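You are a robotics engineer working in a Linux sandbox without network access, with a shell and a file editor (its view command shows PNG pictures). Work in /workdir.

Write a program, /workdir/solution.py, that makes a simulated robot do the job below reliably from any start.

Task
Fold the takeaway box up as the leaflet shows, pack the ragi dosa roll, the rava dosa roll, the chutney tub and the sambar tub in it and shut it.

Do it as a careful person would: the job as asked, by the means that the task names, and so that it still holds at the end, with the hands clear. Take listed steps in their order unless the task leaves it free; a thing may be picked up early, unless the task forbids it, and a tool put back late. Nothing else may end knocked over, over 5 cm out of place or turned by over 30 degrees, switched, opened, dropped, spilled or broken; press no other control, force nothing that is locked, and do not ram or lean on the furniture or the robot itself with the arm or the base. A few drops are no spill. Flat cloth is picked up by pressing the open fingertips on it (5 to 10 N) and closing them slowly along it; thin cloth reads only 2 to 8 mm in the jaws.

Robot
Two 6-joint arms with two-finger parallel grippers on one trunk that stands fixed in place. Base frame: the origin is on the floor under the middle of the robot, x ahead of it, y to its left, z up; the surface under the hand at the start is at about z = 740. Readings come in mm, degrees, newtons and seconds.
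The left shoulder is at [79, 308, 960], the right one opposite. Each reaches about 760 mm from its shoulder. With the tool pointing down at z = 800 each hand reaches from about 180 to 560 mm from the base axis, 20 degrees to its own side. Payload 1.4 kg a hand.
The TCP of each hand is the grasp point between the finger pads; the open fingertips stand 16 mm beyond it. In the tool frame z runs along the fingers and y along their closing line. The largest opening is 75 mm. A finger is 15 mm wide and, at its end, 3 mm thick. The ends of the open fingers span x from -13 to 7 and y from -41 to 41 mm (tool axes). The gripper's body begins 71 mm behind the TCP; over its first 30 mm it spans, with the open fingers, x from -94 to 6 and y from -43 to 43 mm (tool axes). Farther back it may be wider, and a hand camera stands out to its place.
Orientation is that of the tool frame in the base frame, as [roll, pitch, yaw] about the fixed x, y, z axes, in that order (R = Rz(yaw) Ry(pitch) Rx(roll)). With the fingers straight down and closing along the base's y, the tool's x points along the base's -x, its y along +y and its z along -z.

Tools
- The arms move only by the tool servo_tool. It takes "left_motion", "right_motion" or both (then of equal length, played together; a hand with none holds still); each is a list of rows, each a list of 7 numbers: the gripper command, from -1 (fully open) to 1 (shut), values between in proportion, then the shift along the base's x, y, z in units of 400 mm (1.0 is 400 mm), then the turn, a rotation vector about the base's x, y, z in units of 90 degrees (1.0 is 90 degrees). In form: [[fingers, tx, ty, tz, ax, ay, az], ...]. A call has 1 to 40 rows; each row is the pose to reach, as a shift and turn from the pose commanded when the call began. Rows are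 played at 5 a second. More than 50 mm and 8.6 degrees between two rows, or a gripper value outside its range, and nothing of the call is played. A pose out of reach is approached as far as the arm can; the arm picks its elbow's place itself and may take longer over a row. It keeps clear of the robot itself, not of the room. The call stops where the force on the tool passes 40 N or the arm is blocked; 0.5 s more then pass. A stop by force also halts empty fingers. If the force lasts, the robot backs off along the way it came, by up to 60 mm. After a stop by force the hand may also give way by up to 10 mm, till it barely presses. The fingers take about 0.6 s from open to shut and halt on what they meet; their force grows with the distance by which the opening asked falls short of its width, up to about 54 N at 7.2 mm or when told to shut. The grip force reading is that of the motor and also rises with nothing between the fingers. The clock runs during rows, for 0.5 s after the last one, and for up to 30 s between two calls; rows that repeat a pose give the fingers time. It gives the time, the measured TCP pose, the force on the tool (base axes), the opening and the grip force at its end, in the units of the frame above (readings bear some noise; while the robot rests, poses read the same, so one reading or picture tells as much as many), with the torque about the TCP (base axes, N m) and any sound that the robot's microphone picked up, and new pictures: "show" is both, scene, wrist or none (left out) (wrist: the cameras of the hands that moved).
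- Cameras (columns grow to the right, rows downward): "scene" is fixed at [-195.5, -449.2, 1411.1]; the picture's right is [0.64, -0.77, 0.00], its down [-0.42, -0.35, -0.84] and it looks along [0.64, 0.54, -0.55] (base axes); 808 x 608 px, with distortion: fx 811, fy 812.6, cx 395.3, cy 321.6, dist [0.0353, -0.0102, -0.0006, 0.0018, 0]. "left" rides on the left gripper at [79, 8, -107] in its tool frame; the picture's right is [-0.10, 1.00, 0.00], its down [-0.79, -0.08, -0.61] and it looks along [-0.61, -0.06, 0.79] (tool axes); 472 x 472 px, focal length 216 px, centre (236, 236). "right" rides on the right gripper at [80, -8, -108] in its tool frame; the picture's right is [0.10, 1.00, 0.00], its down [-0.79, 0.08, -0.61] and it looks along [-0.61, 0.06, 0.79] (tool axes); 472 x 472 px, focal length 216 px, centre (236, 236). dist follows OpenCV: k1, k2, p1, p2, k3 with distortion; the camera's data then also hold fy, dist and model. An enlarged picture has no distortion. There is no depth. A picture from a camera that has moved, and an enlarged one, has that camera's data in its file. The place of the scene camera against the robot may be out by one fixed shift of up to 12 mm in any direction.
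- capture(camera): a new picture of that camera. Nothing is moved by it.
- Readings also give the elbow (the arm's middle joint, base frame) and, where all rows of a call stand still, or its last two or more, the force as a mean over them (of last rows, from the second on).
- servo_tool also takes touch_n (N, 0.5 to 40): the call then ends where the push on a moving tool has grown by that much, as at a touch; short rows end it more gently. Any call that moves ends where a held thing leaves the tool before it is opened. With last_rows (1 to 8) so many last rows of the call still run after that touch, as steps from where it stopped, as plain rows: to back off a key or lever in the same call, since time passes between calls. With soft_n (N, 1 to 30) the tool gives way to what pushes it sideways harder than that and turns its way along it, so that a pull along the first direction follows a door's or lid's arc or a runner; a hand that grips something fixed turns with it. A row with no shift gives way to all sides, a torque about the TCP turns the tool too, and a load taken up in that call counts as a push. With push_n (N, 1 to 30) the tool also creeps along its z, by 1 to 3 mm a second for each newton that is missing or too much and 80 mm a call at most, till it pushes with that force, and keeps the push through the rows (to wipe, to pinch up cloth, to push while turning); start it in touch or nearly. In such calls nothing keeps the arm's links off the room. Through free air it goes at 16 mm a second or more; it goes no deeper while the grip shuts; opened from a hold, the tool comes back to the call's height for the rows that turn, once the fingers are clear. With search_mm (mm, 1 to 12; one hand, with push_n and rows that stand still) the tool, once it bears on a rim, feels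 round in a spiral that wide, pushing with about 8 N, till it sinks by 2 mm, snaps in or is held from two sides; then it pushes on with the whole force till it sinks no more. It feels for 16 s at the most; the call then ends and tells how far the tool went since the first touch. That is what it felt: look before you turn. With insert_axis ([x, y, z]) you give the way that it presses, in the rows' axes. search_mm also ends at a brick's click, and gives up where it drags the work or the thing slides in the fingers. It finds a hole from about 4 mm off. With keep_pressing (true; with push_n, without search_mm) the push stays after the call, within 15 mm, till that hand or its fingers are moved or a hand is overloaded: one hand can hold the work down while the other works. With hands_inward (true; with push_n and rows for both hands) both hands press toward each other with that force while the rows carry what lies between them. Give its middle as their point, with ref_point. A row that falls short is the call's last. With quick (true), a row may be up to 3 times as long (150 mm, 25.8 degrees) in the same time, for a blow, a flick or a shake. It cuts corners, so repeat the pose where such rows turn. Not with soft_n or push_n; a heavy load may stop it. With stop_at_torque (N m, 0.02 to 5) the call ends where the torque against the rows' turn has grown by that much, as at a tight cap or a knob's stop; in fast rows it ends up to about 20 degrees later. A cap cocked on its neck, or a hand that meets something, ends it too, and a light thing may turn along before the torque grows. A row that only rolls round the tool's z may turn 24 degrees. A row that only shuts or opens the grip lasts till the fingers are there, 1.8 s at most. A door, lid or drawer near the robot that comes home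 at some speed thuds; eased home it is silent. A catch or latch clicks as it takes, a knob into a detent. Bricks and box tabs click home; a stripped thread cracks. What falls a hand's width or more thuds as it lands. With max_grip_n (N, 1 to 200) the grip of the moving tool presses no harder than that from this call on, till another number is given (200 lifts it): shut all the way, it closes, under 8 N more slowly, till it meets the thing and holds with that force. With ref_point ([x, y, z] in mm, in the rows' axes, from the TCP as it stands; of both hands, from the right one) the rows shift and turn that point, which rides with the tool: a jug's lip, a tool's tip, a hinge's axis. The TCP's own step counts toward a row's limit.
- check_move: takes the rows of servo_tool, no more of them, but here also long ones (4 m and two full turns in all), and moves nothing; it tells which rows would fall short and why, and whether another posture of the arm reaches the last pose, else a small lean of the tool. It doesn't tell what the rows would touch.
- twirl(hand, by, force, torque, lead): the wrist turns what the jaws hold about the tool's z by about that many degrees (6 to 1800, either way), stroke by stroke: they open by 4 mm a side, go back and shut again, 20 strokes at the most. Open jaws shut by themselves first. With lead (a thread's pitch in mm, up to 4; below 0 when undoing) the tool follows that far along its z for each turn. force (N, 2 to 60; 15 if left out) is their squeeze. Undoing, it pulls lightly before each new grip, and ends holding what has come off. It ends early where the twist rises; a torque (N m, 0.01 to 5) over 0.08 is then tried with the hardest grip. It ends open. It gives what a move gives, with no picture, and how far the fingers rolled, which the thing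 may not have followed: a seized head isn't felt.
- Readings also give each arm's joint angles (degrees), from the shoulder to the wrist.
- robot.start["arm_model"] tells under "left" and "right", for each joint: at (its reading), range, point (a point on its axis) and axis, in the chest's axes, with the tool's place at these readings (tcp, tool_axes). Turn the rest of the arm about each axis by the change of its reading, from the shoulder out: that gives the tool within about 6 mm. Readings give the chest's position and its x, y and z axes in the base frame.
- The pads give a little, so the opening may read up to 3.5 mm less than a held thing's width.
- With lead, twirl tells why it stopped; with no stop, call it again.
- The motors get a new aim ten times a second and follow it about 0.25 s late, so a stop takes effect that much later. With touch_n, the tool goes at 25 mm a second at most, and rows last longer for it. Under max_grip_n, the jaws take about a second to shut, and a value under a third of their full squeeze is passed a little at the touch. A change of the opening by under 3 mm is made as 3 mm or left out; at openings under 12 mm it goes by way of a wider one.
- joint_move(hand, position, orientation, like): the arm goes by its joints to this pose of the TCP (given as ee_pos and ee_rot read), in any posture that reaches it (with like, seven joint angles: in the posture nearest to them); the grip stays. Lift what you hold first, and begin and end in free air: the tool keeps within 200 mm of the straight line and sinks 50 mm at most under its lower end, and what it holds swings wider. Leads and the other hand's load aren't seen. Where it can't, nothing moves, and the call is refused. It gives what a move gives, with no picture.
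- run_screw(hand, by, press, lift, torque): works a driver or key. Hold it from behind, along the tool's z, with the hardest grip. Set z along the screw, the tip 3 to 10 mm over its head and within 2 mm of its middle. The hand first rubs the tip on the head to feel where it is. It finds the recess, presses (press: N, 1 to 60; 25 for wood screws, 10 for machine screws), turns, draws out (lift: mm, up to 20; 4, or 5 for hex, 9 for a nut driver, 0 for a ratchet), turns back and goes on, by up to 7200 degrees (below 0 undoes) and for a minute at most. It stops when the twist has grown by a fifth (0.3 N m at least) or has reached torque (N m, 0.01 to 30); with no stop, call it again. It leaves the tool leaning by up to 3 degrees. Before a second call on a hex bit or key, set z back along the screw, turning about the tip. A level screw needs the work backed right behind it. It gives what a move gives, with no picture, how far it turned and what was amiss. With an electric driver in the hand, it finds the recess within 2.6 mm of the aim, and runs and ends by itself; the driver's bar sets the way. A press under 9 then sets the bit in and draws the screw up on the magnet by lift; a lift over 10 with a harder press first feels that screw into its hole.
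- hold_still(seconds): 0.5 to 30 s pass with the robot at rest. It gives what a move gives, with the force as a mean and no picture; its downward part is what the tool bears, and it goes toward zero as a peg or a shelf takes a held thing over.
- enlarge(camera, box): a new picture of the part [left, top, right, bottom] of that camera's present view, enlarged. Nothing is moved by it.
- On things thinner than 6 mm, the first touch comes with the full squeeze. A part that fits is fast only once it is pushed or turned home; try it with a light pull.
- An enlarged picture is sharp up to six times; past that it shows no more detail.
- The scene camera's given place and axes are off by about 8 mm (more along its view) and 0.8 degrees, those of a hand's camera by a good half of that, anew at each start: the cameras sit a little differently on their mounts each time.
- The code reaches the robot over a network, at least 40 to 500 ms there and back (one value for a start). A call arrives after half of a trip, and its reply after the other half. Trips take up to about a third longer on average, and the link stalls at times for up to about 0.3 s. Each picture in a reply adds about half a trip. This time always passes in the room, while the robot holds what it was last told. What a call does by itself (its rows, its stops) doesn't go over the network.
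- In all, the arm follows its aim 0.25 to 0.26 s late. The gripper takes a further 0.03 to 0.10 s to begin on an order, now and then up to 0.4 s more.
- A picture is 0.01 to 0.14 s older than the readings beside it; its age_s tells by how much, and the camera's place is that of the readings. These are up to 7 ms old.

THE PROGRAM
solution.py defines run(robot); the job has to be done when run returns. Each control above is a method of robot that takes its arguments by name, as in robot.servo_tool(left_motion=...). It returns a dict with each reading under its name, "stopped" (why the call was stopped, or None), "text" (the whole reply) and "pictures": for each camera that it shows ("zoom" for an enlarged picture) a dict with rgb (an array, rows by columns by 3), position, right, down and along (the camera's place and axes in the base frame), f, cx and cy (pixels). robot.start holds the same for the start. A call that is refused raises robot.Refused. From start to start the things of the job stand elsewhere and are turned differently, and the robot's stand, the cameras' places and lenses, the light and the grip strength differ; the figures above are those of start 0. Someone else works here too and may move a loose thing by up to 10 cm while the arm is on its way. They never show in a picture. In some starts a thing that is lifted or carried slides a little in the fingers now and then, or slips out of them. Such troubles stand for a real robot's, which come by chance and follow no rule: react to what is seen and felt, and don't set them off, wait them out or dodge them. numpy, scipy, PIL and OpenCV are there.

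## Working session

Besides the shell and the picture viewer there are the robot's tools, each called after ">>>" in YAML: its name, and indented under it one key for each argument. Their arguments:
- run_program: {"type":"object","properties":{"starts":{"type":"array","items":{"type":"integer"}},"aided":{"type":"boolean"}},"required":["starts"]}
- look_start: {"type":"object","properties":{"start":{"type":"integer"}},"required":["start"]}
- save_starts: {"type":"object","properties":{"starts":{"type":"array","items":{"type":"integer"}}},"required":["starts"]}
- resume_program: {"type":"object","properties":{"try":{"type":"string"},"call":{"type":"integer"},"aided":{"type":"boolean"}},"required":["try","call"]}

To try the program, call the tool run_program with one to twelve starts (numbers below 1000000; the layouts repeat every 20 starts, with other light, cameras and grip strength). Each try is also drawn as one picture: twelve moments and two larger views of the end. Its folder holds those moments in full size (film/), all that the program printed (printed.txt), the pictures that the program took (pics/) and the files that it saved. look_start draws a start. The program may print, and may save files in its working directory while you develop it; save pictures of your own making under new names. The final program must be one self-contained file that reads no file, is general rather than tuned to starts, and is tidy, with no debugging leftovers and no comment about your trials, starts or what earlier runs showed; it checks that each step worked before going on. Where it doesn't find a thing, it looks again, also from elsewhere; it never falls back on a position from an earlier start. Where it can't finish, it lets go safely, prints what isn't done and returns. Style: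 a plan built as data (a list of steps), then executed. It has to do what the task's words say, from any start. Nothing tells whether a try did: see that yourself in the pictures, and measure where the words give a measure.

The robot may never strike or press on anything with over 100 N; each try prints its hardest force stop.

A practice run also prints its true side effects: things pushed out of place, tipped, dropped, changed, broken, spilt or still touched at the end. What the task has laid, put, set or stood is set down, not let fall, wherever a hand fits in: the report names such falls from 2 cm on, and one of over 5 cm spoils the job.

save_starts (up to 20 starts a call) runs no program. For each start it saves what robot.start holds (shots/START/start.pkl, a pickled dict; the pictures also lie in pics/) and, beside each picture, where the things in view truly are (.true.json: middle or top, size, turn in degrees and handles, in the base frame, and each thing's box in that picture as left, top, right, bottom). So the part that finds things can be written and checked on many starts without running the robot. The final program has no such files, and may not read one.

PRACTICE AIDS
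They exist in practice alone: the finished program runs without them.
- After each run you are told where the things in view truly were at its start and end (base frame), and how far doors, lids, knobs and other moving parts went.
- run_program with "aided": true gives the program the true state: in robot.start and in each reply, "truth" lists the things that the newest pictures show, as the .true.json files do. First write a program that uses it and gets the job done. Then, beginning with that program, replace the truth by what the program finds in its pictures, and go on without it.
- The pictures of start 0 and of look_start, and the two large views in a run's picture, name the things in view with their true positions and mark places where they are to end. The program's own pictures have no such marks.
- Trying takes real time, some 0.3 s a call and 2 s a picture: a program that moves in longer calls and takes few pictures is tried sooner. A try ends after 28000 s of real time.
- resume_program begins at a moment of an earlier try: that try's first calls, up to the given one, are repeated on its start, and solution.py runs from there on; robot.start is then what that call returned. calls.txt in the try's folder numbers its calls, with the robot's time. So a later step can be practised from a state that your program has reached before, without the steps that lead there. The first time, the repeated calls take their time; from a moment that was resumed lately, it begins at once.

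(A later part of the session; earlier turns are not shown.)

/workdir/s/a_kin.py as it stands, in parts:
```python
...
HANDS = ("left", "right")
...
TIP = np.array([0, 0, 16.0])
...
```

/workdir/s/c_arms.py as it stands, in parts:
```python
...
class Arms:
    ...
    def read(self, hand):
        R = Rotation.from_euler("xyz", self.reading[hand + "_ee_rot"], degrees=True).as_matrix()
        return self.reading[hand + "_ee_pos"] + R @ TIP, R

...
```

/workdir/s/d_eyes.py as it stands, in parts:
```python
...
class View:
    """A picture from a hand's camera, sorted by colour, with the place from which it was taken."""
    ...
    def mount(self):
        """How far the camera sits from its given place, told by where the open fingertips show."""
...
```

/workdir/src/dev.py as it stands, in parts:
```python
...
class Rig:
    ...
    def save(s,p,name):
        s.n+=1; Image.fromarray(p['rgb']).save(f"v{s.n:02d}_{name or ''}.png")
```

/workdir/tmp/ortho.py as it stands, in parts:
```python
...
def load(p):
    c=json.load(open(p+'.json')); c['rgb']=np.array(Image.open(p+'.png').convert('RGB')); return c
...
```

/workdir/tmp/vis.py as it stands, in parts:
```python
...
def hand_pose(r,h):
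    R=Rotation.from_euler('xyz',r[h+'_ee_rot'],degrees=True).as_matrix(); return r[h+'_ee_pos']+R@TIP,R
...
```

```bash
cd /workdir && sed -n 381,700p s/f_ops.py; cat exp.py; cat tmp/fake.py tmp/vis.py
```

```text
            grip = WallGrip(cell, box, [OTHER[hand]], [("front wall", u)], motion, work[:len(rows) - 3])
            if min(margin, grip.margin) > self.margin:
                self.margin, self.lane, self.grip, self.u = min(margin, grip.margin), lane, grip, u

    @staticmethod
    def tilted(box, angle):
        spin, pivot = turn(box.U, angle), box.at(0, -END_V)
        return spin, pivot - spin @ pivot

    def raising(self, tilt, rise, lean):
        return (2 * END_V * (1 - cos(tilt)) - self.REACH * cos(rise) - 4, 2 * END_V * sin(tilt) + self.REACH * sin(rise), lean)

    @staticmethod
    def closing(state):
        angle, along, lean = state
        return along * sin(angle) - 2, 56 + along * cos(angle), lean

    def run(self):
        cell, arms, lane, grip = self.cell, self.cell.arms, self.lane, self.grip
        grip.take()
        box = cell.box
        lane.crease, lane.inward = box.at(self.u, END_V), -box.V
        cell.travel(lane.hand, *lane.pose(*self.APPROACH[0], 0), 0)

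        def holder(tilt, push=0 * UP, at=None):
            spin, shift = self.tilted(box, tilt)
            return pushing(grip.hand, spin @ grip.tip + shift, spin @ grip.R, push, at)

        def push(x, z, lean, tilt, rise, newtons):
            force = newtons * mix(UP, lane.inward, rise)
            arms.move({lane.hand: [pushing(lane.hand, *lane.pose(x, z, lean, 0), force)],
                       grip.hand: [holder(tilt, -force, lane.point(x, z))]}, step=20)
            trace(lane, -1); note(cell.angles(), TRUTH["takeaway box"]["tilt"])

        arms.go(grip.hand, *(holder(tilt) for tilt in np.linspace(0, self.TILT, 9)), step=20)
        lane.stroke([(*row, 0, 0, 0) for row in self.APPROACH[1:]], step=30)
        for i, (tilt, rise, lean) in enumerate(self.RAISING):
            push(*self.raising(tilt, rise, lean), tilt, rise, min(2 * i, 4))
        for state in self.CLOSING[:2]:
            push(*self.closing(state), 0, 90 + state[0], 3)
        arms.go(grip.hand, (grip.tip, grip.R))
        arms.go(grip.hand, (None, None, 44), rest=2)
        away = grip.tip + UP * 42
        arms.go(grip.hand, (away - box.V * 12,), (away - box.V * 70,), step=15)
        for state in self.CLOSING[2:]:
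            lane.put(*self.closing(state), 0, (1, -3), step=15)
        lane.stroke([(*self.closing(state), 0, 0, -3) for state in self.CLOSING[-2:1:-1]], step=25)
        arms.go(grip.hand, (away - box.V * 12, None, 70), (grip.tip - box.V * 12,), (grip.tip - box.V * 4, None, 0), step=20, rest=3)
        lane.stroke([(x, z, 50, 0, 0, 0) for x, z in ((60, 150), (20, 170), (-30, 175), (-90, 175), (-130, 190))], step=30)
        grip.let_go()
        cell.box = box.folded({"back wall": 43, "lid": 35})


# ----------------------------------------------------------------- packing

class Pack:
    """Take a roll or a tub and set it down at its place in the box."""

    def __init__(self, cell, name, places):
        """places: (u, v) in the box; a roll lies along v."""
        self.cell, self.name, self.margin = cell, name, -100.0
        box, thing = cell.box, cell.things[name]
        self.roll = "roll" in name
        self.opening, self.squeeze = (50, 4.5) if self.roll else (72, 9)
        across = thing.yaw + (np.array([0, 180]) if self.roll else np.arange(0, 360, 20))
        placed = box.yaw + (np.array([0, 180]) if self.roll else np.arange(0, 360, 30))
        across, placed, lean, cant = np.array(list(itertools.product(
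            across, placed, (0, 12, -12, 24, -24, 36, -36, 46, -46), (0, 12, -12, 24, -24) if self.roll else (0,)))).T

        def axes(closing):
            along = heading(closing + 90)
            return aim(mix(mix(-UP, heading(closing), cant), along, lean), along)

        R0, R1 = axes(across), axes(placed)
        height = np.maximum(overhang(R0) + 3 + 25 * np.abs(sin(cant)), 7)
        pick = np.array([*thing.centre[:2], thing.bottom]) + times(height, UP) + times(8 * np.tan(np.radians(np.abs(lean))), R0[..., 2] * [1, 1, 0])
        around = cKDTree(np.vstack([cell.clutter(name, "steel dosa platter"), box.points()]))
        inside = cKDTree(np.vstack([cell.clutter(name), box.points(without=("base",))]))
        best = -1e9
        for hand, (rank, (u, v)) in itertools.product(HANDS, enumerate(places)):
            offset = pick - [*thing.centre[:2], thing.bottom]
            put = box.at(u, v, CARD + 1) + np.einsum("nij,nkj,nk->ni", R1, R0, offset)
            margin = np.full(len(R0), 40.0)
            for tips, R, width, tree, lifts in ((pick, R0, self.opening, around, (0, 45)),
                                                (put, R1, thing.size[0] + 6, inside, (0, 35, 70))):
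                for lift in lifts:
                    balls, room = body(hand, tips + UP * lift, R, width)
                    floor = (balls[:, :, 2] - RADII)[:, BEHIND > 25].min(axis=1) - cell.level
                    margin = np.minimum.reduce([margin, room + 8, 3 * clearance(balls, tree) + 12, 3 * floor])
            score = np.minimum(margin, 24) - 0.15 * np.abs(lean) - 0.4 * np.abs(cant) - 3 * rank
            i = np.argmax(score)
            if score[i] > best:
                best, self.margin, self.hand, self.place = score[i], margin[i], hand, (u, v)
                self.pick, self.put, self.yaw = (pick[i], R0[i]), (put[i], R1[i]), box.yaw
                self.info = lean[i], cant[i]

    def run(self):
        cell, arms, hand, name = self.cell, self.cell.arms, self.hand, self.name
        thing, (tip, R) = cell.things[name], self.pick
        note("pack", name, hand, self.margin, self.info, self.place)
        cell.travel(hand, tip + UP * 45, R, self.opening)
        arms.go(hand, (tip,), step=12, rest=1)
        arms.go(hand, (None, None, 0), rest=8, max_grip_n=self.squeeze)
        held = arms.width(hand)
        note("  held", held, arms.reading[hand + "_finger_force"])
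        if abs(held - thing.size[0]) > 8:
            raise Trouble(f"the {name} is not in the jaws")
        arms.go(hand, (tip + UP * 40,), step=12, carrying=True)
        del cell.things[name]
        tip, R = self.put
        arms.travel(hand, tip + UP * 70, R, 0, cell.tree(cell.box), cell.level, load=22)
        cell.confirm(hand)
        arms.go(hand, (tip + UP * 12,), step=15, carrying=True)
        arms.go(hand, (tip,), step=5, rest=1, carrying=True)
        note("  at", arms.width(hand), arms.force(hand, tip))
        arms.go(hand, (None, None, held + 9), rest=4, max_grip_n=200)
        arms.go(hand, (tip + UP * 70,), step=15)
        cell.things[name] = Thing(cell.box.at(*self.place, CARD + thing.size[2] / 2), thing.size, self.yaw)


# ---------------------------------------------------------------- shutting

class Clamp:
    """An open hand astride a side edge of the lid: one finger on the lid, the other against the wing."""
    AXES, _ = fan((20, 30, 40, 50, 60), range(0, 360, 15), range(0, 360, 15))

    def __init__(self, hand, s, states, trees):
        """states: the box on its way; the hand comes to the first and leaves the last."""
        self.hand, self.s, self.margin, best = hand, s, -100.0, -1e9
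        for width in (45, 60, 74):
            R, out, down = self.AXES, s * states[0].U, states[-2].frame("lid")[1][:, 2]
            jaws = R[..., 1] * np.sign(R[..., 1] @ out)[:, None]
            depth = width * jaws @ down
            keep = (depth > 18) & (depth < 36) & (width * jaws @ out > 20) & (R[..., 2] @ out < -0.3) & (R[..., 2] @ down > 0.25)
            R, depth, margin, balls = R[keep], depth[keep], 40.0, []
            for state, tree in zip(states, trees):
                swept, room = body(hand, *self.pose(state, R, width, 0, 0), width)
                margin = np.minimum(np.minimum(margin, room), 3 * clearance(swept, tree, True) + 18)
                balls.append(swept)
            for i in (0, -1):
                swept, room = body(hand, *self.pose(states[i], R, width, 32, 24), width)
                margin = np.minimum.reduce([margin, room + 6, 3 * clearance(swept, trees[i]), 2 * (swept[..., 2] - RADII - states[0].origin[2]).min(-1)])
            score = np.minimum(margin, 25) + 0.5 * np.minimum(depth, 26)
            if len(R) and score.max() > best:
                i = np.argmax(score)
                best, self.margin, self.R, self.width, self.balls = score[i], margin[i], R[i], width, np.array(balls)[:, i]

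    def pose(self, state, R, width, gap, above):
        """The hand's pose with one finger so high over the lid and the other so far outside the crease."""
        out, down = self.s * state.U, state.frame("lid")[1][:, 2]
        span = times(width * np.sign(R[..., 1] @ out), R[..., 1])
        rise = CARD / 2 + above + np.maximum(-13 * R[..., 0] @ down, 7 * R[..., 0] @ down)
        return state.on("lid", (self.s * WING_U, LID_V + 125)) + times(gap - span @ out, out) - times(rise, down) + span / 2, R

    def row(self, state, gap, above=0, inward=0, downward=0):
        force = state.frame("lid")[1] @ [-inward * self.s, 0, downward]
        return (*pushing(self.hand, *self.pose(state, self.R, self.width, gap, above), force), self.width)

    def clear(self, state):
        """The two rows that take the hand off the lid."""
        return [self.row(state, 18, 10), self.row(state, 32, 24)]


class Lower:
    """Lower the lid with both hands holding the wings in, till the wings are between the sides."""
    SLIDE = 30.0  # how far the lid draws the box along

    def __init__(self, cell, box):
        self.cell, self.margin = cell, -100.0
        states = self.states(box)
        trees = [cell.tree(state) for state in states]
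        sides = {hand: np.sign(box.U[1] * SHOULDER[hand][1]) for hand in HANDS}
        for first in HANDS:
            clamps = [Clamp(hand, sides[hand], states[skip:], trees[skip:]) for skip, hand in enumerate((first, OTHER[first]))]
            margin = min(clamp.margin for clamp in clamps)
            if margin > max(self.margin, 0):
                margin = min(margin, arm_gap(clamps[1].balls[-2], clamps[0].balls[-2]) + 10)
                if margin > self.margin:
                    self.margin, self.clamps = margin, clamps
        if self.margin > 0:
            self.margin = min(self.margin, max(Shut(cell, states[-1]).margin, 0) + 6)

    def states(self, box):
        inside = box.folded({f"{side} lid wing": 90 for side in SIDES.values()})
        return [box, box.folded({"back wall": 68, "lid": max(box.angles["lid"] + 5, 40)})] + [
            inside.moved(*(box.origin - slide * self.SLIDE * box.V)[:2], box.yaw).folded({"back wall": a, "lid": b})
            for a, b, slide in ((80, 44, 0.3), (88, 52, 0.7), (90, 67, 1), (88, 58, 1))]

    def run(self):
        cell, arms, (first, second) = self.cell, self.cell.arms, self.clamps
        start, raised, *sinking, end = self.states(cell.box)
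        cell.travel(first.hand, *first.clear(start)[1])
        arms.go(first.hand, first.clear(start)[0], first.row(raised, 18), step=15)
        cell.box = raised
        cell.travel(second.hand, *second.clear(raised)[1])
        arms.go(second.hand, second.clear(raised)[0], step=15)
        arms.move({c.hand: [c.row(raised, 0, 0, 3)] for c in self.clamps}, step=10, rest=1)
        for state in sinking:
            arms.move({c.hand: [c.row(state, -2, 0, 4, 1.5)] for c in self.clamps}, step=10, rest=1)
            note(cell.angles(), TRUTH["takeaway box"]["centre"][:2], TRUTH["takeaway box"]["yaw"], state.origin[:2])
        arms.move({c.hand: [c.row(sinking[-1], 8), *c.clear(end)] for c in self.clamps}, step=15)
        cell.box = end


def stances(hand, way, trees):
    """The tool axes with which shut fingers can follow a way, best first, with their margins and balls."""
    R, lean = fan((15, 28, 40, 52), range(0, 360, 20), range(0, 360, 30))
    balls, margin = body(hand, np.array(way)[None], R[:, None], 0)
    margin = margin.min(axis=1) + 4
    keep = margin >= min(4, margin.max())
    R, lean, balls, margin = R[keep], lean[keep], balls[keep], margin[keep]
    for i, tree in enumerate(trees):
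        margin = np.minimum(margin, 3 * clearance(balls[:, i], tree, True) + 14)
    aside = balls[:, -1, -7:, 1].mean(axis=1) * np.sign(SHOULDER[hand][1])
    order = np.argsort(-np.minimum(margin, 22) - 0.05 * aside + 0.1 * lean)
    return R[order], margin[order], balls[order]


class Nudge:
    """Push the box by one of its sides, so that it moves out and turns its front toward a hand."""
    GYRATION = 75.0

    def __init__(self, cell, box):
        self.cell, self.margin, far = cell, -100.0, 1 if box.U[0] > 0 else -1
        for s, v, length in ((-far, -35, 65), (-far, -20, 75), (far, 72, 45)):
            hand, states = HANDS[int(s * box.U[1] < 0)], self.states(box, s, v, length)
            R, margin, _ = stances(hand, self.way(states, s, v), [cell.tree(state) for state in [box] * 2 + states])
            if margin[0] > self.margin and self.margin < GOOD / 2:
                self.margin, self.hand, self.R, self.push = margin[0], hand, R[0], (s, v, length)

    def states(self, box, s, v, length):
        """A pushed thing turns about a point on the other side of its middle."""
        pivot = box.at(0, -self.GYRATION ** 2 / v)
        angles = s * np.degrees(length / (v + self.GYRATION ** 2 / v)) * np.array([0, 0.5, 1])
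        return [box.moved(*(pivot + turn(UP, angle) @ (box.origin - pivot))[:2], box.yaw + angle) for angle in angles]

    @staticmethod
    def way(states, s, v):
        return [states[0].at(s * (SIDE_U + 26), v, z) for z in (90, 22)] + [state.at(s * (SIDE_U + 8), v, 22) for state in states]

    def run(self):
        cell, arms, (s, v, length) = self.cell, self.cell.arms, self.push
        states = self.states(cell.box, s, v, length)
        above, beside, *pushes = self.way(states, s, v)
        cell.travel(self.hand, above, self.R, 0)
        arms.go(self.hand, (beside,), *(pushing(self.hand, tip, self.R, -2 * s * cell.box.U) for tip in pushes), step=12, rest=1)
        cell.box = states[-1]
        arms.go(self.hand, *((tip, self.R) for tip in self.way(states[-1:], s, v)[1::-1]), step=20)


class Shut:
    """One hand presses the lid down while the other tucks the flap in behind the front wall."""

    def __init__(self, cell, box):
        self.cell, self.margin, best = cell, -100.0, -1e9
        states = self.states(box)
        trees = [cell.tree(state) for state in states]
        self.hand = HANDS[int(box.V[1] > 0)]
        s = np.sign(box.U[0])
        for u in (0, 25 * s, 50 * s):
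            way, spot = [box.at(u, v, z) for v, z in ((-122, 110), (-120, 76), (-90, 64))], (0.6 * u, LID_V + 85)
            tuck_R, tuck_margin, tuck_balls = stances(self.hand, way, [trees[1], trees[1], trees[2]])
            press_R, press_margin, press_balls = stances(OTHER[self.hand], [self.on_lid(state, spot) for state in states], trees)
            for i in range(min(len(tuck_R), 12)):
                margin = np.minimum(np.minimum(press_margin, tuck_margin[i]), arm_gap(press_balls[:, 2], tuck_balls[i, 2]) + 10)
                score = np.minimum(margin, 25) - 12 * press_R[:, 2, 2] - 0.05 * abs(u)
                j = np.argmax(score)
                if score[j] > best:
                    best, self.margin, self.u, self.spot = score[j], margin[j], u, spot
                    self.tuck_R, self.press_R = tuck_R[i], press_R[j]

    @staticmethod
    def states(box):
        return [box] + [box.folded({"back wall": 88, "lid": b, "lid flap": f}) for b, f in ((71, 70), (76, 100), (90, 90))]

    @staticmethod
    def on_lid(state, spot, above=0):
        return state.on("lid", spot) - (CARD / 2 + above) * state.frame("lid")[1][:, 2]

    def press(self, lid, newtons, above=0, against=0):
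        state = self.cell.box.folded({"back wall": 89, "lid": lid})
        tip = self.on_lid(state, self.spot, above) + UP * overhang(self.press_R)
        return (*pushing(OTHER[self.hand], tip, self.press_R, newtons * state.frame("lid")[1][:, 2] - against * state.V), 0)

    def tuck(self, v, z, newtons=0):
        box = self.cell.box
        return (*pushing(self.hand, box.at(self.u, v, z + overhang(self.tuck_R)), self.tuck_R, newtons * box.V), 0)

    def run(self):
        cell, arms, tucker, presser = self.cell, self.cell.arms, self.hand, OTHER[self.hand]
        note("shut", self.margin, tucker, self.tuck_R[:, 2].round(2).tolist(), self.press_R[:, 2].round(2).tolist())

        def tell(tag):
            note(tag, cell.angles(), TRUTH["takeaway box"]["centre"][:2], *[((arms.pose(h)[0] - cell.box.origin) @ np.c_[cell.box.U, cell.box.V, UP]) for h in (tucker, presser)],
                 arms.force(tucker, arms.pose(tucker)[0]) @ cell.box.V, arms.force(presser, arms.pose(presser)[0]), arms.sounds)

        start, V = min(cell.box.angles["lid"], 66), cell.box.V
        cell.travel(presser, *self.press(start, 0, 45))
        arms.go(presser, self.press(start, 0, 5), self.press(70, 3), step=12, rest=1)
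        cell.box = cell.box.folded({"lid": 71})
        tell("lid")
        cell.travel(tucker, *self.tuck(-122, 110))
        arms.go(tucker, self.tuck(-120, 76), self.tuck(-104, 76), step=12)
        anchor, push = arms.pose(presser)[0] @ V, 3
        for lid, v, z in ((70, -92, 74), (70, -82, 74), (74, -83, 68), (78, -85, 62), (82, -86, 61)):
            drift = np.clip(arms.pose(presser)[0] @ V - anchor, 0, 20)
            arms.move({tucker: [self.tuck(v + drift, z, push)], presser: [self.press(lid, 4, 0, 0.6 * push)]}, step=8, rest=1)
            push = np.clip(arms.force(tucker, arms.pose(tucker)[0]) @ V, 2, 7)
            tell("in")
        arms.move({tucker: [self.tuck(-110, 68), self.tuck(-122, 110)], presser: [self.press(84, 3)]}, step=15)
        tell("off")
        arms.go(presser, self.press(90, 3), step=6, rest=2)
        tell("home")
        arms.go(presser, self.press(90, 0), self.press(90, 0, 20), self.press(90, 0, 70), step=12)
        cell.box = cell.box.folded({"back wall": 90, "lid": 90, "lid flap": 90})
        tell("free")
@guarded
def run(robot):
    cell=Cell(robot); arms=cell.arms; absorb(robot.start)
    cell.box=Box(294,-14,-113,740,{"left side":90,"right side":90,"front wall":90,"wall top":90,"inner wall":90,"back wall":86,"lid":66,
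       "left lid wing":90,"right lid wing":90,"lid flap":74,**{f'{s} {e} ear':88 for s in('left','right') for e in('front','back')}})
    for i in range(3):
        w=Shut(cell,cell.box); note(w.margin)
        if w.margin>GOOD+4: break
        w=Nudge(cell,cell.box); note("nudge",w.hand,w.margin); w.run(); cell.park(); cell.survey()
    w.run()
    cell.park()
    cell.survey()
    Image.fromarray(robot.enlarge(camera="scene",box=[300,230,620,470])["pictures"]["zoom"]["rgb"]).save("z.png")
"""offline dry run: ideal arms, box follows the program's expectations"""
import sys,pickle,time,json,glob,os
sys.path.insert(0,'/workdir/tmp')
src=open('/workdir/solution.py').read(); G={}; exec(src,G); globals().update({k:v for k,v in G.items() if not k.startswith('__')})
os.chdir('/workdir')
from lay2 import truth
EARS={**{f'{s} side':90 for s in('left','right')},**{f'{s} {e} ear':88 for s in('left','right') for e in('front','back')}}
class Fake:
    class Refused(Exception): pass
    def __init__(s,i):
        s.start=pickle.load(open(f'shots/{i}/start.pkl','rb')); s.r=dict(s.start); s.T=truth(i); s.calls=0; s.start['truth']=list(s.T.values())
    def servo_tool(s,**k):
        r=dict(s.r); s.calls+=1
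        for h in HANDS:
            m=k.get(h+'_motion')
            if not m: continue
            m=np.array(m); assert len(m)<=40
            P=np.vstack([[0,0,0],m[:,1:4]*400]); Rr=Rotation.from_rotvec(np.vstack([[0,0,0],m[:,4:]*np.pi/2]))
            assert norm(np.diff(P,axis=0)).max()<=50 and np.degrees((Rr[1:]*Rr[:-1].inv()).magnitude()).max()<=8.6
            R0=Rotation.from_euler('xyz',r[h+'_ee_rot'],degrees=True); Rs=(Rr*R0).as_matrix(); tips=r[h+'_ee_pos']+P+Rs@TIP
            mg=body(h,tips,Rs,0)[1][1:].min()
            if mg<-3: print('   LOW MARGIN',h,round(mg),tips[-1])
            r[h+'_ee_pos']=r[h+'_ee_pos']+P[-1]; r[h+'_ee_rot']=(Rr[-1]*R0).as_euler('xyz',degrees=True); r[h+'_width']=max({4.5:32,9:56}.get(k.get('max_grip_n'),2),(1-m[-1,0])*37.5)
        r['t']+=len(m if m is not None else k['left_motion'])/5+.8; r['text']=''; r['stopped']=None; r.pop('truth',None); s.r=r; return r
def shot(s,cell,camera,tag):
    if cell.box is None:
        b=s.robot.T['takeaway box']; cell.box=Box(*b['centre'][:2],b['yaw'],740,eval(os.environ.get('ANG','{}')))
        for n,t in s.robot.T.items():
            if 'size' in t and 'takeaway' not in n: cell.things[n]=Thing(t['centre'],t['size'],t['yaw'])
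G['Eyes'].shot=shot; G['trace']=lambda *a:0; G['SideFold'].lift=G['SideFold'].pry=lambda *a:True
G['Lane'].feel_table=lambda s,x,l,w:s.put(x,0,l,w)
if __name__=='__main__':
  for i in map(int,sys.argv[1:]):
    t=time.time(); f=Fake(i)
    try: G['run'](f)
    except G['Trouble'] as e: print('TROUBLE',e)
    print(i,'calls',f.calls,'cpu',round(time.time()-t))
import sys,pickle,glob,time
for f in ('a_kin','b_box','c_arms','d_eyes'): exec(open(f'/workdir/s/{f}.py').read())
from PIL import Image,ImageDraw
np.set_printoptions(precision=1,suppress=True,linewidth=200)
def hand_pose(r,h):
    R=Rotation.from_euler('xyz',r[h+'_ee_rot'],degrees=True).as_matrix(); return r[h+'_ee_pos']+R@TIP,R
def true_box(T):
    b=T['takeaway box']; return Box(*b['centre'][:2],b['yaw'],740,{n:t['now'] for n,t in T.items() if 'now' in t})
def draw(v,box,rgb,text='',W=472):
    im=Image.fromarray(rgb).resize((W,W),Image.LANCZOS); d=ImageDraw.Draw(im); k=W/472
    p,pts,px,ac,ol=v.edges(*box.frames())
    for q,o in zip(px*k,ol): d.ellipse([q[0]-1,q[1]-1,q[0]+.5,q[1]+.5],fill='cyan' if o else 'blue')
    d.text((2,2),text,fill='white'); return im
def sheet(ims,cols,crop=1.0):
    w,h=ims[0].width,int(ims[0].height*crop); o=Image.new('RGB',(w*cols,h*((len(ims)+cols-1)//cols)))
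    for i,im in enumerate(ims): o.paste(im.crop((0,0,w,h)),(w*(i%cols),h*(i//cols)))
    o.save('/workdir/tmp/m.png')
```

```bash
cd /workdir && cat tmp/m.py tmp/lay2.py; ls shots/5 shots/5/pics; python3 -c "
import pickle
from PIL import Image
ims=[]
o=Image.new('RGB',(404*5,304*4))
for i in range(20):
    s=pickle.load(open(f'shots/{i}/start.pkl','rb'))
    o.paste(Image.fromarray(s['pictures']['scene']['rgb']).resize((404,304),Image.LANCZOS),(404*(i%5),304*(i//5)))
o.resize((1600,964),Image.LANCZOS).save('tmp/m.png')
"; ls runs | tail -3; cat runs/067_start5/calls.txt | tail -3
```

```text
import sys,glob
from PIL import Image,ImageDraw
# usage: m.py cols width files...
cols=int(sys.argv[1]);w=int(sys.argv[2]);fs=sys.argv[3:]
ims=[Image.open(f).convert('RGB') for f in fs]
ims=[i.resize((w,int(w*i.size[1]/i.size[0])),Image.LANCZOS) for i in ims]
h=max(i.size[1] for i in ims)
W=Image.new('RGB',(cols*w,h*((len(ims)+cols-1)//cols)))
for k,i in enumerate(ims):
    ImageDraw.Draw(i).text((3,3),fs[k].split('/')[-1],fill=(0,255,255)); W.paste(i,(k%cols*w,k//cols*h))
W.save('/workdir/tmp/m.png')
import sys,json,glob; sys.path.insert(0,'tmp')
from ortho import *
import pickle
def truth(i):
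    T={}
    for f in glob.glob(f'shots/{i}/pics/*.true.json'):
        d=json.load(open(f))
        for t in (d if isinstance(d,list) else d.get('things',d)): T[t['name']]=t
    return T
OUT=np.array([(-89,-210),(89,-210),(93,-153),(143,-153),(145,153),(92,153),(133,204),(133,307),(82,333),(70,377),(-70,377),(-82,333),(-133,307),(-133,204),(-92,153),(-145,153),(-143,-153),(-93,-153)],float)
if __name__=='__main__':
  ims=[]; s=.29; names=set()
  for i in range(20):
    c=pickle.load(open(f'shots/{i}/start.pkl','rb'))['pictures']['scene']; T=truth(i); names|=set(T)
    Y,X=np.meshgrid(np.arange(700,-700,-1/s),np.arange(900,50,-1/s))
    m=proj(c,np.stack([X,Y,X*0+740],-1)).astype(np.float32)
    im=(cv2.remap(c['rgb'],m[...,0],m[...,1],cv2.INTER_LINEAR)*.8).astype(np.uint8)
    px=lambda P:np.stack([(700-P[...,1])*s,(900-P[...,0])*s],-1).astype(np.int32)
    def poly(t,P,col):
        a=np.radians(t['yaw']); R=np.array([[np.cos(a),-np.sin(a)],[np.sin(a),np.cos(a)]]); cv2.polylines(im,[px(P@R.T+t['centre'][:2])],True,col,1)
    poly(T['takeaway box'],OUT,(255,255,0))
    for n,t in T.items():
        if 'takeaway' in n or 'centre' not in t or 'size' not in t: continue
        poly(t,np.array([[1,1],[1,-1],[-1,-1],[-1,1]])*np.array(t['size'][:2])/2,(0,255,255))
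    for y in (300,-300): cv2.circle(im,tuple(map(int,px(np.array([60,y])))),int(535*s),(90,90,255))
    cv2.line(im,(0,int(650*s)),(999,int(650*s)),(90,90,255))
    cv2.putText(im,str(i),(3,20),0,.7,(255,255,255),2); ims.append(im)
  Image.fromarray(np.vstack([np.hstack(ims[r*4:r*4+4]) for r in range(5)])).save('tmp/m.png'); print([n for n in names if 'takeaway' not in n])
shots/5:
pics
start.pkl

shots/5/pics:
000_left.json
000_left.png
000_left.true.json
000_right.json
000_right.png
000_right.true.json
000_scene.json
000_scene.png
000_scene.true.json
065_start5
066_start5
067_start5
615 1386.2 s capture
616 1388.9 s servo_tool
617 1389.3 s enlarge
```

View /workdir/tmp/m.png

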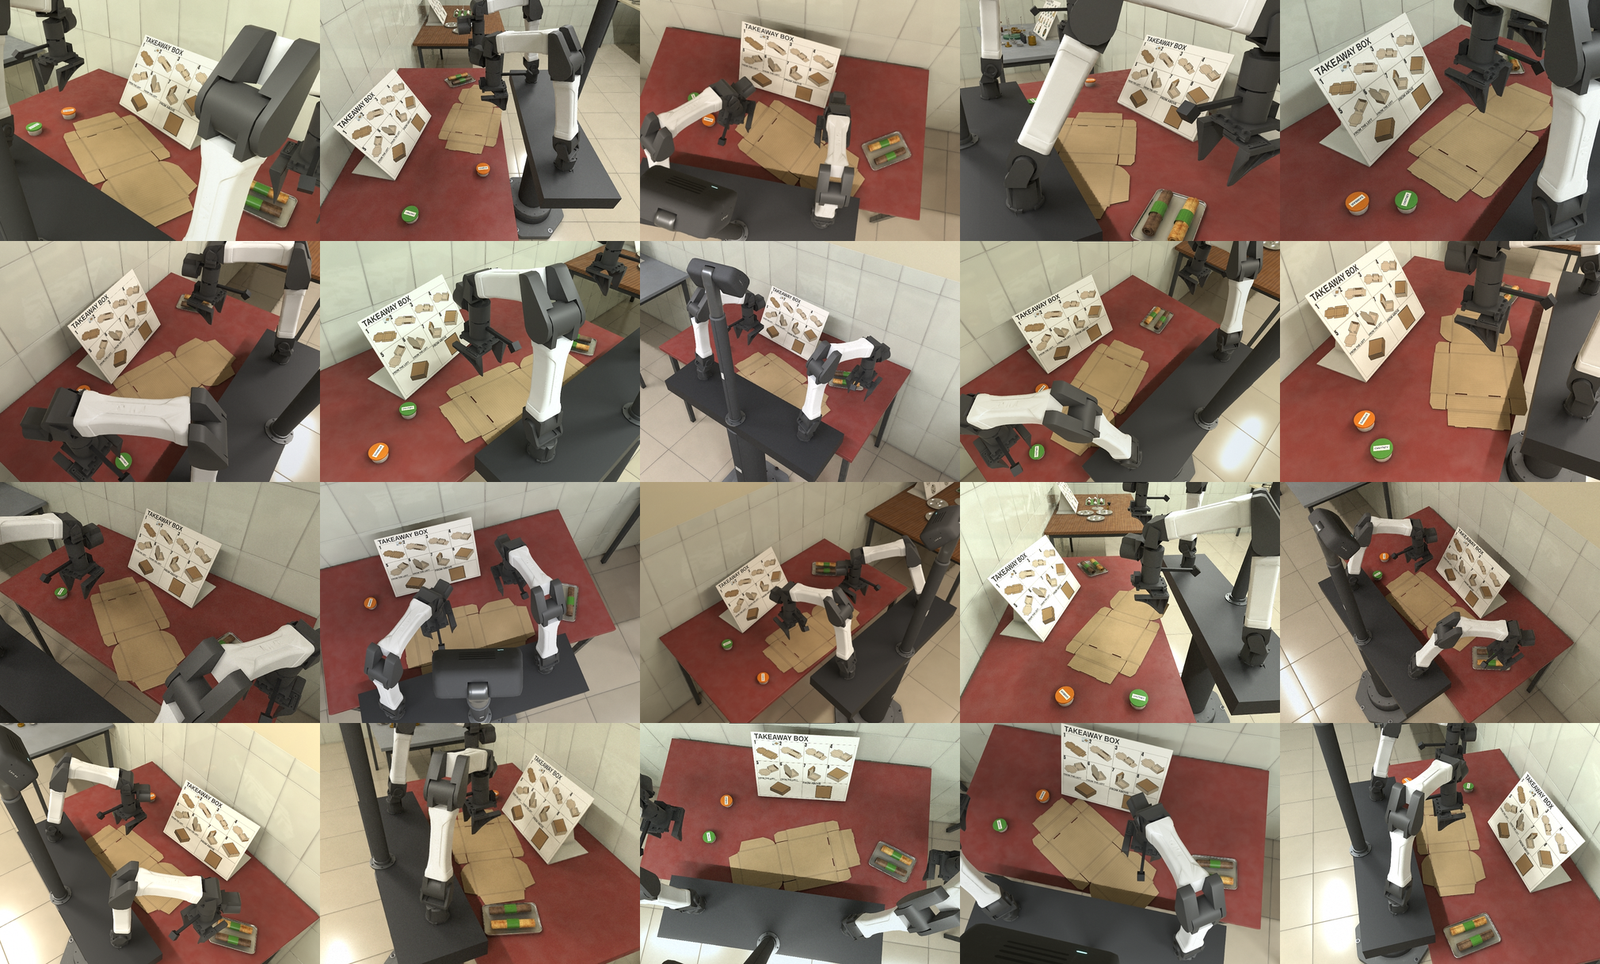

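```bash
cd /workdir && cat > tmp/v3.py <<'E'
exec(open('/workdir/tmp/vis.py').read())
M=[]
for i in range(20):
    s=pickle.load(open(f'/workdir/shots/{i}/start.pkl','rb'))
    for h in HANDS:
        v=View(s['pictures'][h],*hand_pose(s,h)); m=v.mount()
        if m is not None: M.append(m)
        if i==0: print(h, v.R.T@(v.eye-v.tip)+TIP, s['pictures'][h].keys())
    print(i,hand_pose(s,'left')[0],hand_pose(s,'right')[0],s['chest position'] if 'chest position' in s else '',M[-2],M[-1])
M=np.array(M); print(len(M),M.mean(0),np.median(M,0),M.std(0),M[::2].mean(0),M[1::2].mean(0))
E
python3 tmp/v3.py; python3 -c "
from PIL import Image; print(Image.open('runs/067_start5/z.png').size)"; python3 - <<'E'
import json
d=json.load(open('/workdir/shots/5/pics/000_scene.true.json'))
for t in (d if isinstance(d,list) else d.get('things',d)): print(str(t)[:230])
E
```

```text
left [  78.4    6.5 -107. ] dict_keys(['position', 'right', 'down', 'along', 'f', 'cx', 'cy', 'age_s', 'rgb'])
right [  80.2   -7.5 -108. ] dict_keys(['position', 'right', 'down', 'along', 'f', 'cx', 'cy', 'age_s', 'rgb'])
0 [337.4 432.4 935.9] [ 311.1 -366.6  933.5] [0.0, -0.0, 960.1] [ 3.9  0.1 -5.5] [-3.5 -1.6  2.6]
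1 [266.3  62.2 957.4] [ 314.4 -238.9  988.7] [0.1, 0.0, 960.0] [-0.5  3.  -2.1] [-1.7 -2.3 -3.3]
2 [324.2  77.9 935.8] [ 313.4 -285.2  935.5] [-0.0, -0.0, 959.9] [-7.8 -0.7  8.8] [ 2.3 -0.3 -0.2]
3 [313.9 240.7 993. ] [ 366.6 -464.3  934.4] [0.1, 0.1, 959.9] [ 2.3 -0.3 -0.2] [-1.8  2.3 10.1]
4 [300.3 146.8 985.3] [ 300.5 -145.2  993.5] [0.1, -0.0, 960.1] [-6.5  1.7  7.5] [-0.6  3.4  3.6]
5 [276.5 438.5 997.1] [ 330.1 -217.   982.1] [-0.1, 0.1, 960.1] [-2.1 -0.3 -1.4] [-4.1 -0.2  3.1]
6 [309.7 243.6 935.5] [ 301.8 -388.7  964.8] [0.0, 0.1, 959.9] [-0.4 -1.1 -3.2] [ 3.  -2.  -3.4]
7 [305.5 251.4 935.6] [ 295.5 -408.2  958.6] [-0.2, 0.2, 960.0] [-5.8  0.2 -1.1] [ 6.2  4.9 -6.2]
8 [305.3 551.3 936.5] [ 345.4 -496.3  937.3] [0.0, -0.0, 960.1] [ 6.2  4.9 -6.2] [0.4 0.5 1.7]
9 [285.5 272.9 973.5] [ 380.  -440.5  930.3] [0.0, -0.0, 959.9] [10.2  4.4 -2.6] [ 0.6 -4.2  0.6]
10 [374.5 215.4 935.7] [ 365.  -468.1  934.7] [-0.1, 0.0, 960.0] [-0.7  3.3  4. ] [-6.8 -0.9  1.2]
11 [267.6  59.3 967.3] [ 369.4 -258.2  935.5] [0.1, -0.0, 959.9] [-5.9  2.7  8. ] [-7.9 -2.7  5.8]
12 [333.8 360.6 935.9] [273.1 -25.9 935.4] [-0.1, 0.1, 960.0] [ 3.  -2.6 -3.8] [-8.9 -5.2 10. ]
13 [307.6 131.  935.5] [ 250.4 -474.8  995.4] [-0.1, 0.3, 960.0] [-4.7  8.3  4.2] [-8.   0.3  5.2]
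14 [357.8 167.9 936. ] [ 349.7 -496.   936.5] [0.1, -0.1, 960.0] [-8.   0.3  5.2] [-2.8  4.2 -0.7]
15 [317.4 103.2 935.9] [ 263.  -461.   964.4] [-0.0, 0.1, 959.9] [-2.  -1.   5.6] [-7.4  0.6 -2.6]
16 [358.1 291.6 935.6] [269.3 -38.3 936. ] [-0.0, -0.0, 959.9] [-2.   1.5 10. ] [-2.7  0.7  0.9]
17 [293.1 407.8 974.4] [ 264.2 -582.8  936.4] [0.0, -0.0, 960.0] [ 2.6 -2.2 -3.2] [-6.1  6.4  4.8]
18 [285.7 567.6 934.5] [ 315.8 -105.9  936.2] [0.0, 0.0, 959.8] [-9.  -4.6  8.2] [-8.5  2.1  8.2]
19 [352.1 270.8 961.1] [266.8 -59.1 983.5] [-0.0, 0.0, 960.0] [-3.4  1.8 -1. ] [-9.7  4.5 10.9]
37 [-2.7  0.7  2.3] [-2.7  0.3  1.7] [4.6 3.  4.9] [-2.   2.4  2.1] [-3.5 -1.1  2.5]
(808, 609)
{'name': 'takeaway box', 'centre': [407.0, 28.0, 741.0], 'size': [183.0, 193.0, 3.0], 'yaw': 161.0, 'tilt': 0, 'foot_top_z': [740.0, 743.0], 'box': [324, 307, 482, 399]}
{'name': 'ragi dosa roll', 'centre': [550.0, -489.0, 756.0], 'size': [32.0, 140.0, 25.0], 'yaw': -71.0, 'tilt': 0, 'foot_top_z': [744.0, 769.0], 'box': [456, 151, 525, 172]}
{'name': 'takeaway box inside', 'top': [406.0, 26.0, 743.0], 'size': [156.0, 156.0], 'yaw': 161.0}
{'name': 'rava dosa roll', 'centre': [568.0, -547.0, 756.0], 'size': [32.0, 140.0, 25.0], 'yaw': -74.0, 'tilt': 0, 'foot_top_z': [744.0, 769.0], 'box': [464, 133, 529, 160]}
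{'name': 'chutney tub', 'centre': [325.0, 354.0, 754.0], 'size': [56.0, 56.0, 28.0], 'yaw': 168.0, 'tilt': 0, 'foot_top_z': [740.0, 768.0], 'box': [290, 534, 333, 578]}
{'name': 'sambar tub', 'centre': [636.0, 238.0, 754.0], 'size': [56.0, 56.0, 28.0], 'yaw': 30.0, 'tilt': 0, 'foot_top_z': [740.0, 768.0], 'box': [193, 364, 228, 380]}
{'name': 'takeaway box lid', 'centre': [328.0, -200.0, 741.0], 'moves': 'turns', 'axis': [-0.94, 0.33, 0.0], 'pivot': [358.0, -114.0, 741.0], 'now': 0.0, 'shut_open': [90.0, 0.0], 'box': [443, 253, 585, 361]}
{'name': 'takeaway box lid flap', 'centre': [290.0, -308.0, 741.0], 'handles': [[286.0, -322.0, 741.0]], 'moves': 'turns', 'axis': [-0.94, 0.33, 0.0], 'pivot': [298.0, -287.0, 741.0], 'now': 0.0, 'shut_open': [90.0, 0.0], 'box': [
{'name': 'takeaway box left lid wing', 'centre': [428.0, -239.0, 741.0], 'handles': [[440.0, -256.0, 741.0]], 'moves': 'turns', 'axis': [-0.33, -0.94, 0.0], 'pivot': [410.0, -229.0, 741.0], 'now': 0.0, 'shut_open': [90.0, 0.0], 'b
{'name': 'takeaway box right lid wing', 'centre': [224.0, -168.0, 741.0], 'handles': [[205.0, -175.0, 741.0]], 'moves': 'turns', 'axis': [0.33, 0.94, 0.0], 'pivot': [245.0, -172.0, 741.0], 'now': 0.0, 'shut_open': [90.0, 0.0], 'bo
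{'name': 'takeaway box back wall', 'centre': [366.0, -89.0, 741.0], 'moves': 'turns', 'axis': [-0.94, 0.33, 0.0], 'pivot': [375.0, -64.0, 742.0], 'now': -0.0, 'shut_open': [90.0, 0.0], 'box': [418, 294, 508, 377]}
{'name': 'takeaway box left back ear', 'centre': [478.0, -127.0, 742.0], 'handles': [[461.0, -145.0, 742.0]], 'moves': 'turns', 'axis': [-0.94, 0.33, 0.0], 'pivot': [488.0, -99.0, 741.0], 'now': 0.0, 'shut_open': [90.0, 0.0], 'box
{'name': 'takeaway box right back ear', 'centre': [255.0, -50.0, 742.0], 'handles': [[252.0, -72.0, 742.0]], 'moves': 'turns', 'axis': [-0.94, 0.33, 0.0], 'pivot': [264.0, -22.0, 742.0], 'now': 0.0, 'shut_open': [90.0, 0.0], 'box'
{'name': 'takeaway box right front ear', 'centre': [335.0, 182.0, 741.0], 'handles': [[347.0, 202.0, 741.0]], 'moves': 'turns', 'axis': [0.94, -0.33, 0.0], 'pivot': [325.0, 154.0, 741.0], 'now': 0.0, 'shut_open': [90.0, 0.0]}
{'name': 'takeaway box left side', 'centre': [518.0, -11.0, 741.0], 'moves': 'turns', 'axis': [-0.33, -0.94, 0.0], 'pivot': [493.0, -2.0, 741.0], 'now': -0.0, 'shut_open': [90.0, 0.0], 'box': [310, 289, 416, 357]}
{'name': 'takeaway box right side', 'centre': [295.0, 66.0, 741.0], 'moves': 'turns', 'axis': [0.33, 0.94, 0.0], 'pivot': [320.0, 57.0, 741.0], 'now': -0.0, 'shut_open': [90.0, 0.0], 'box': [465, 380, 482, 392]}
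```

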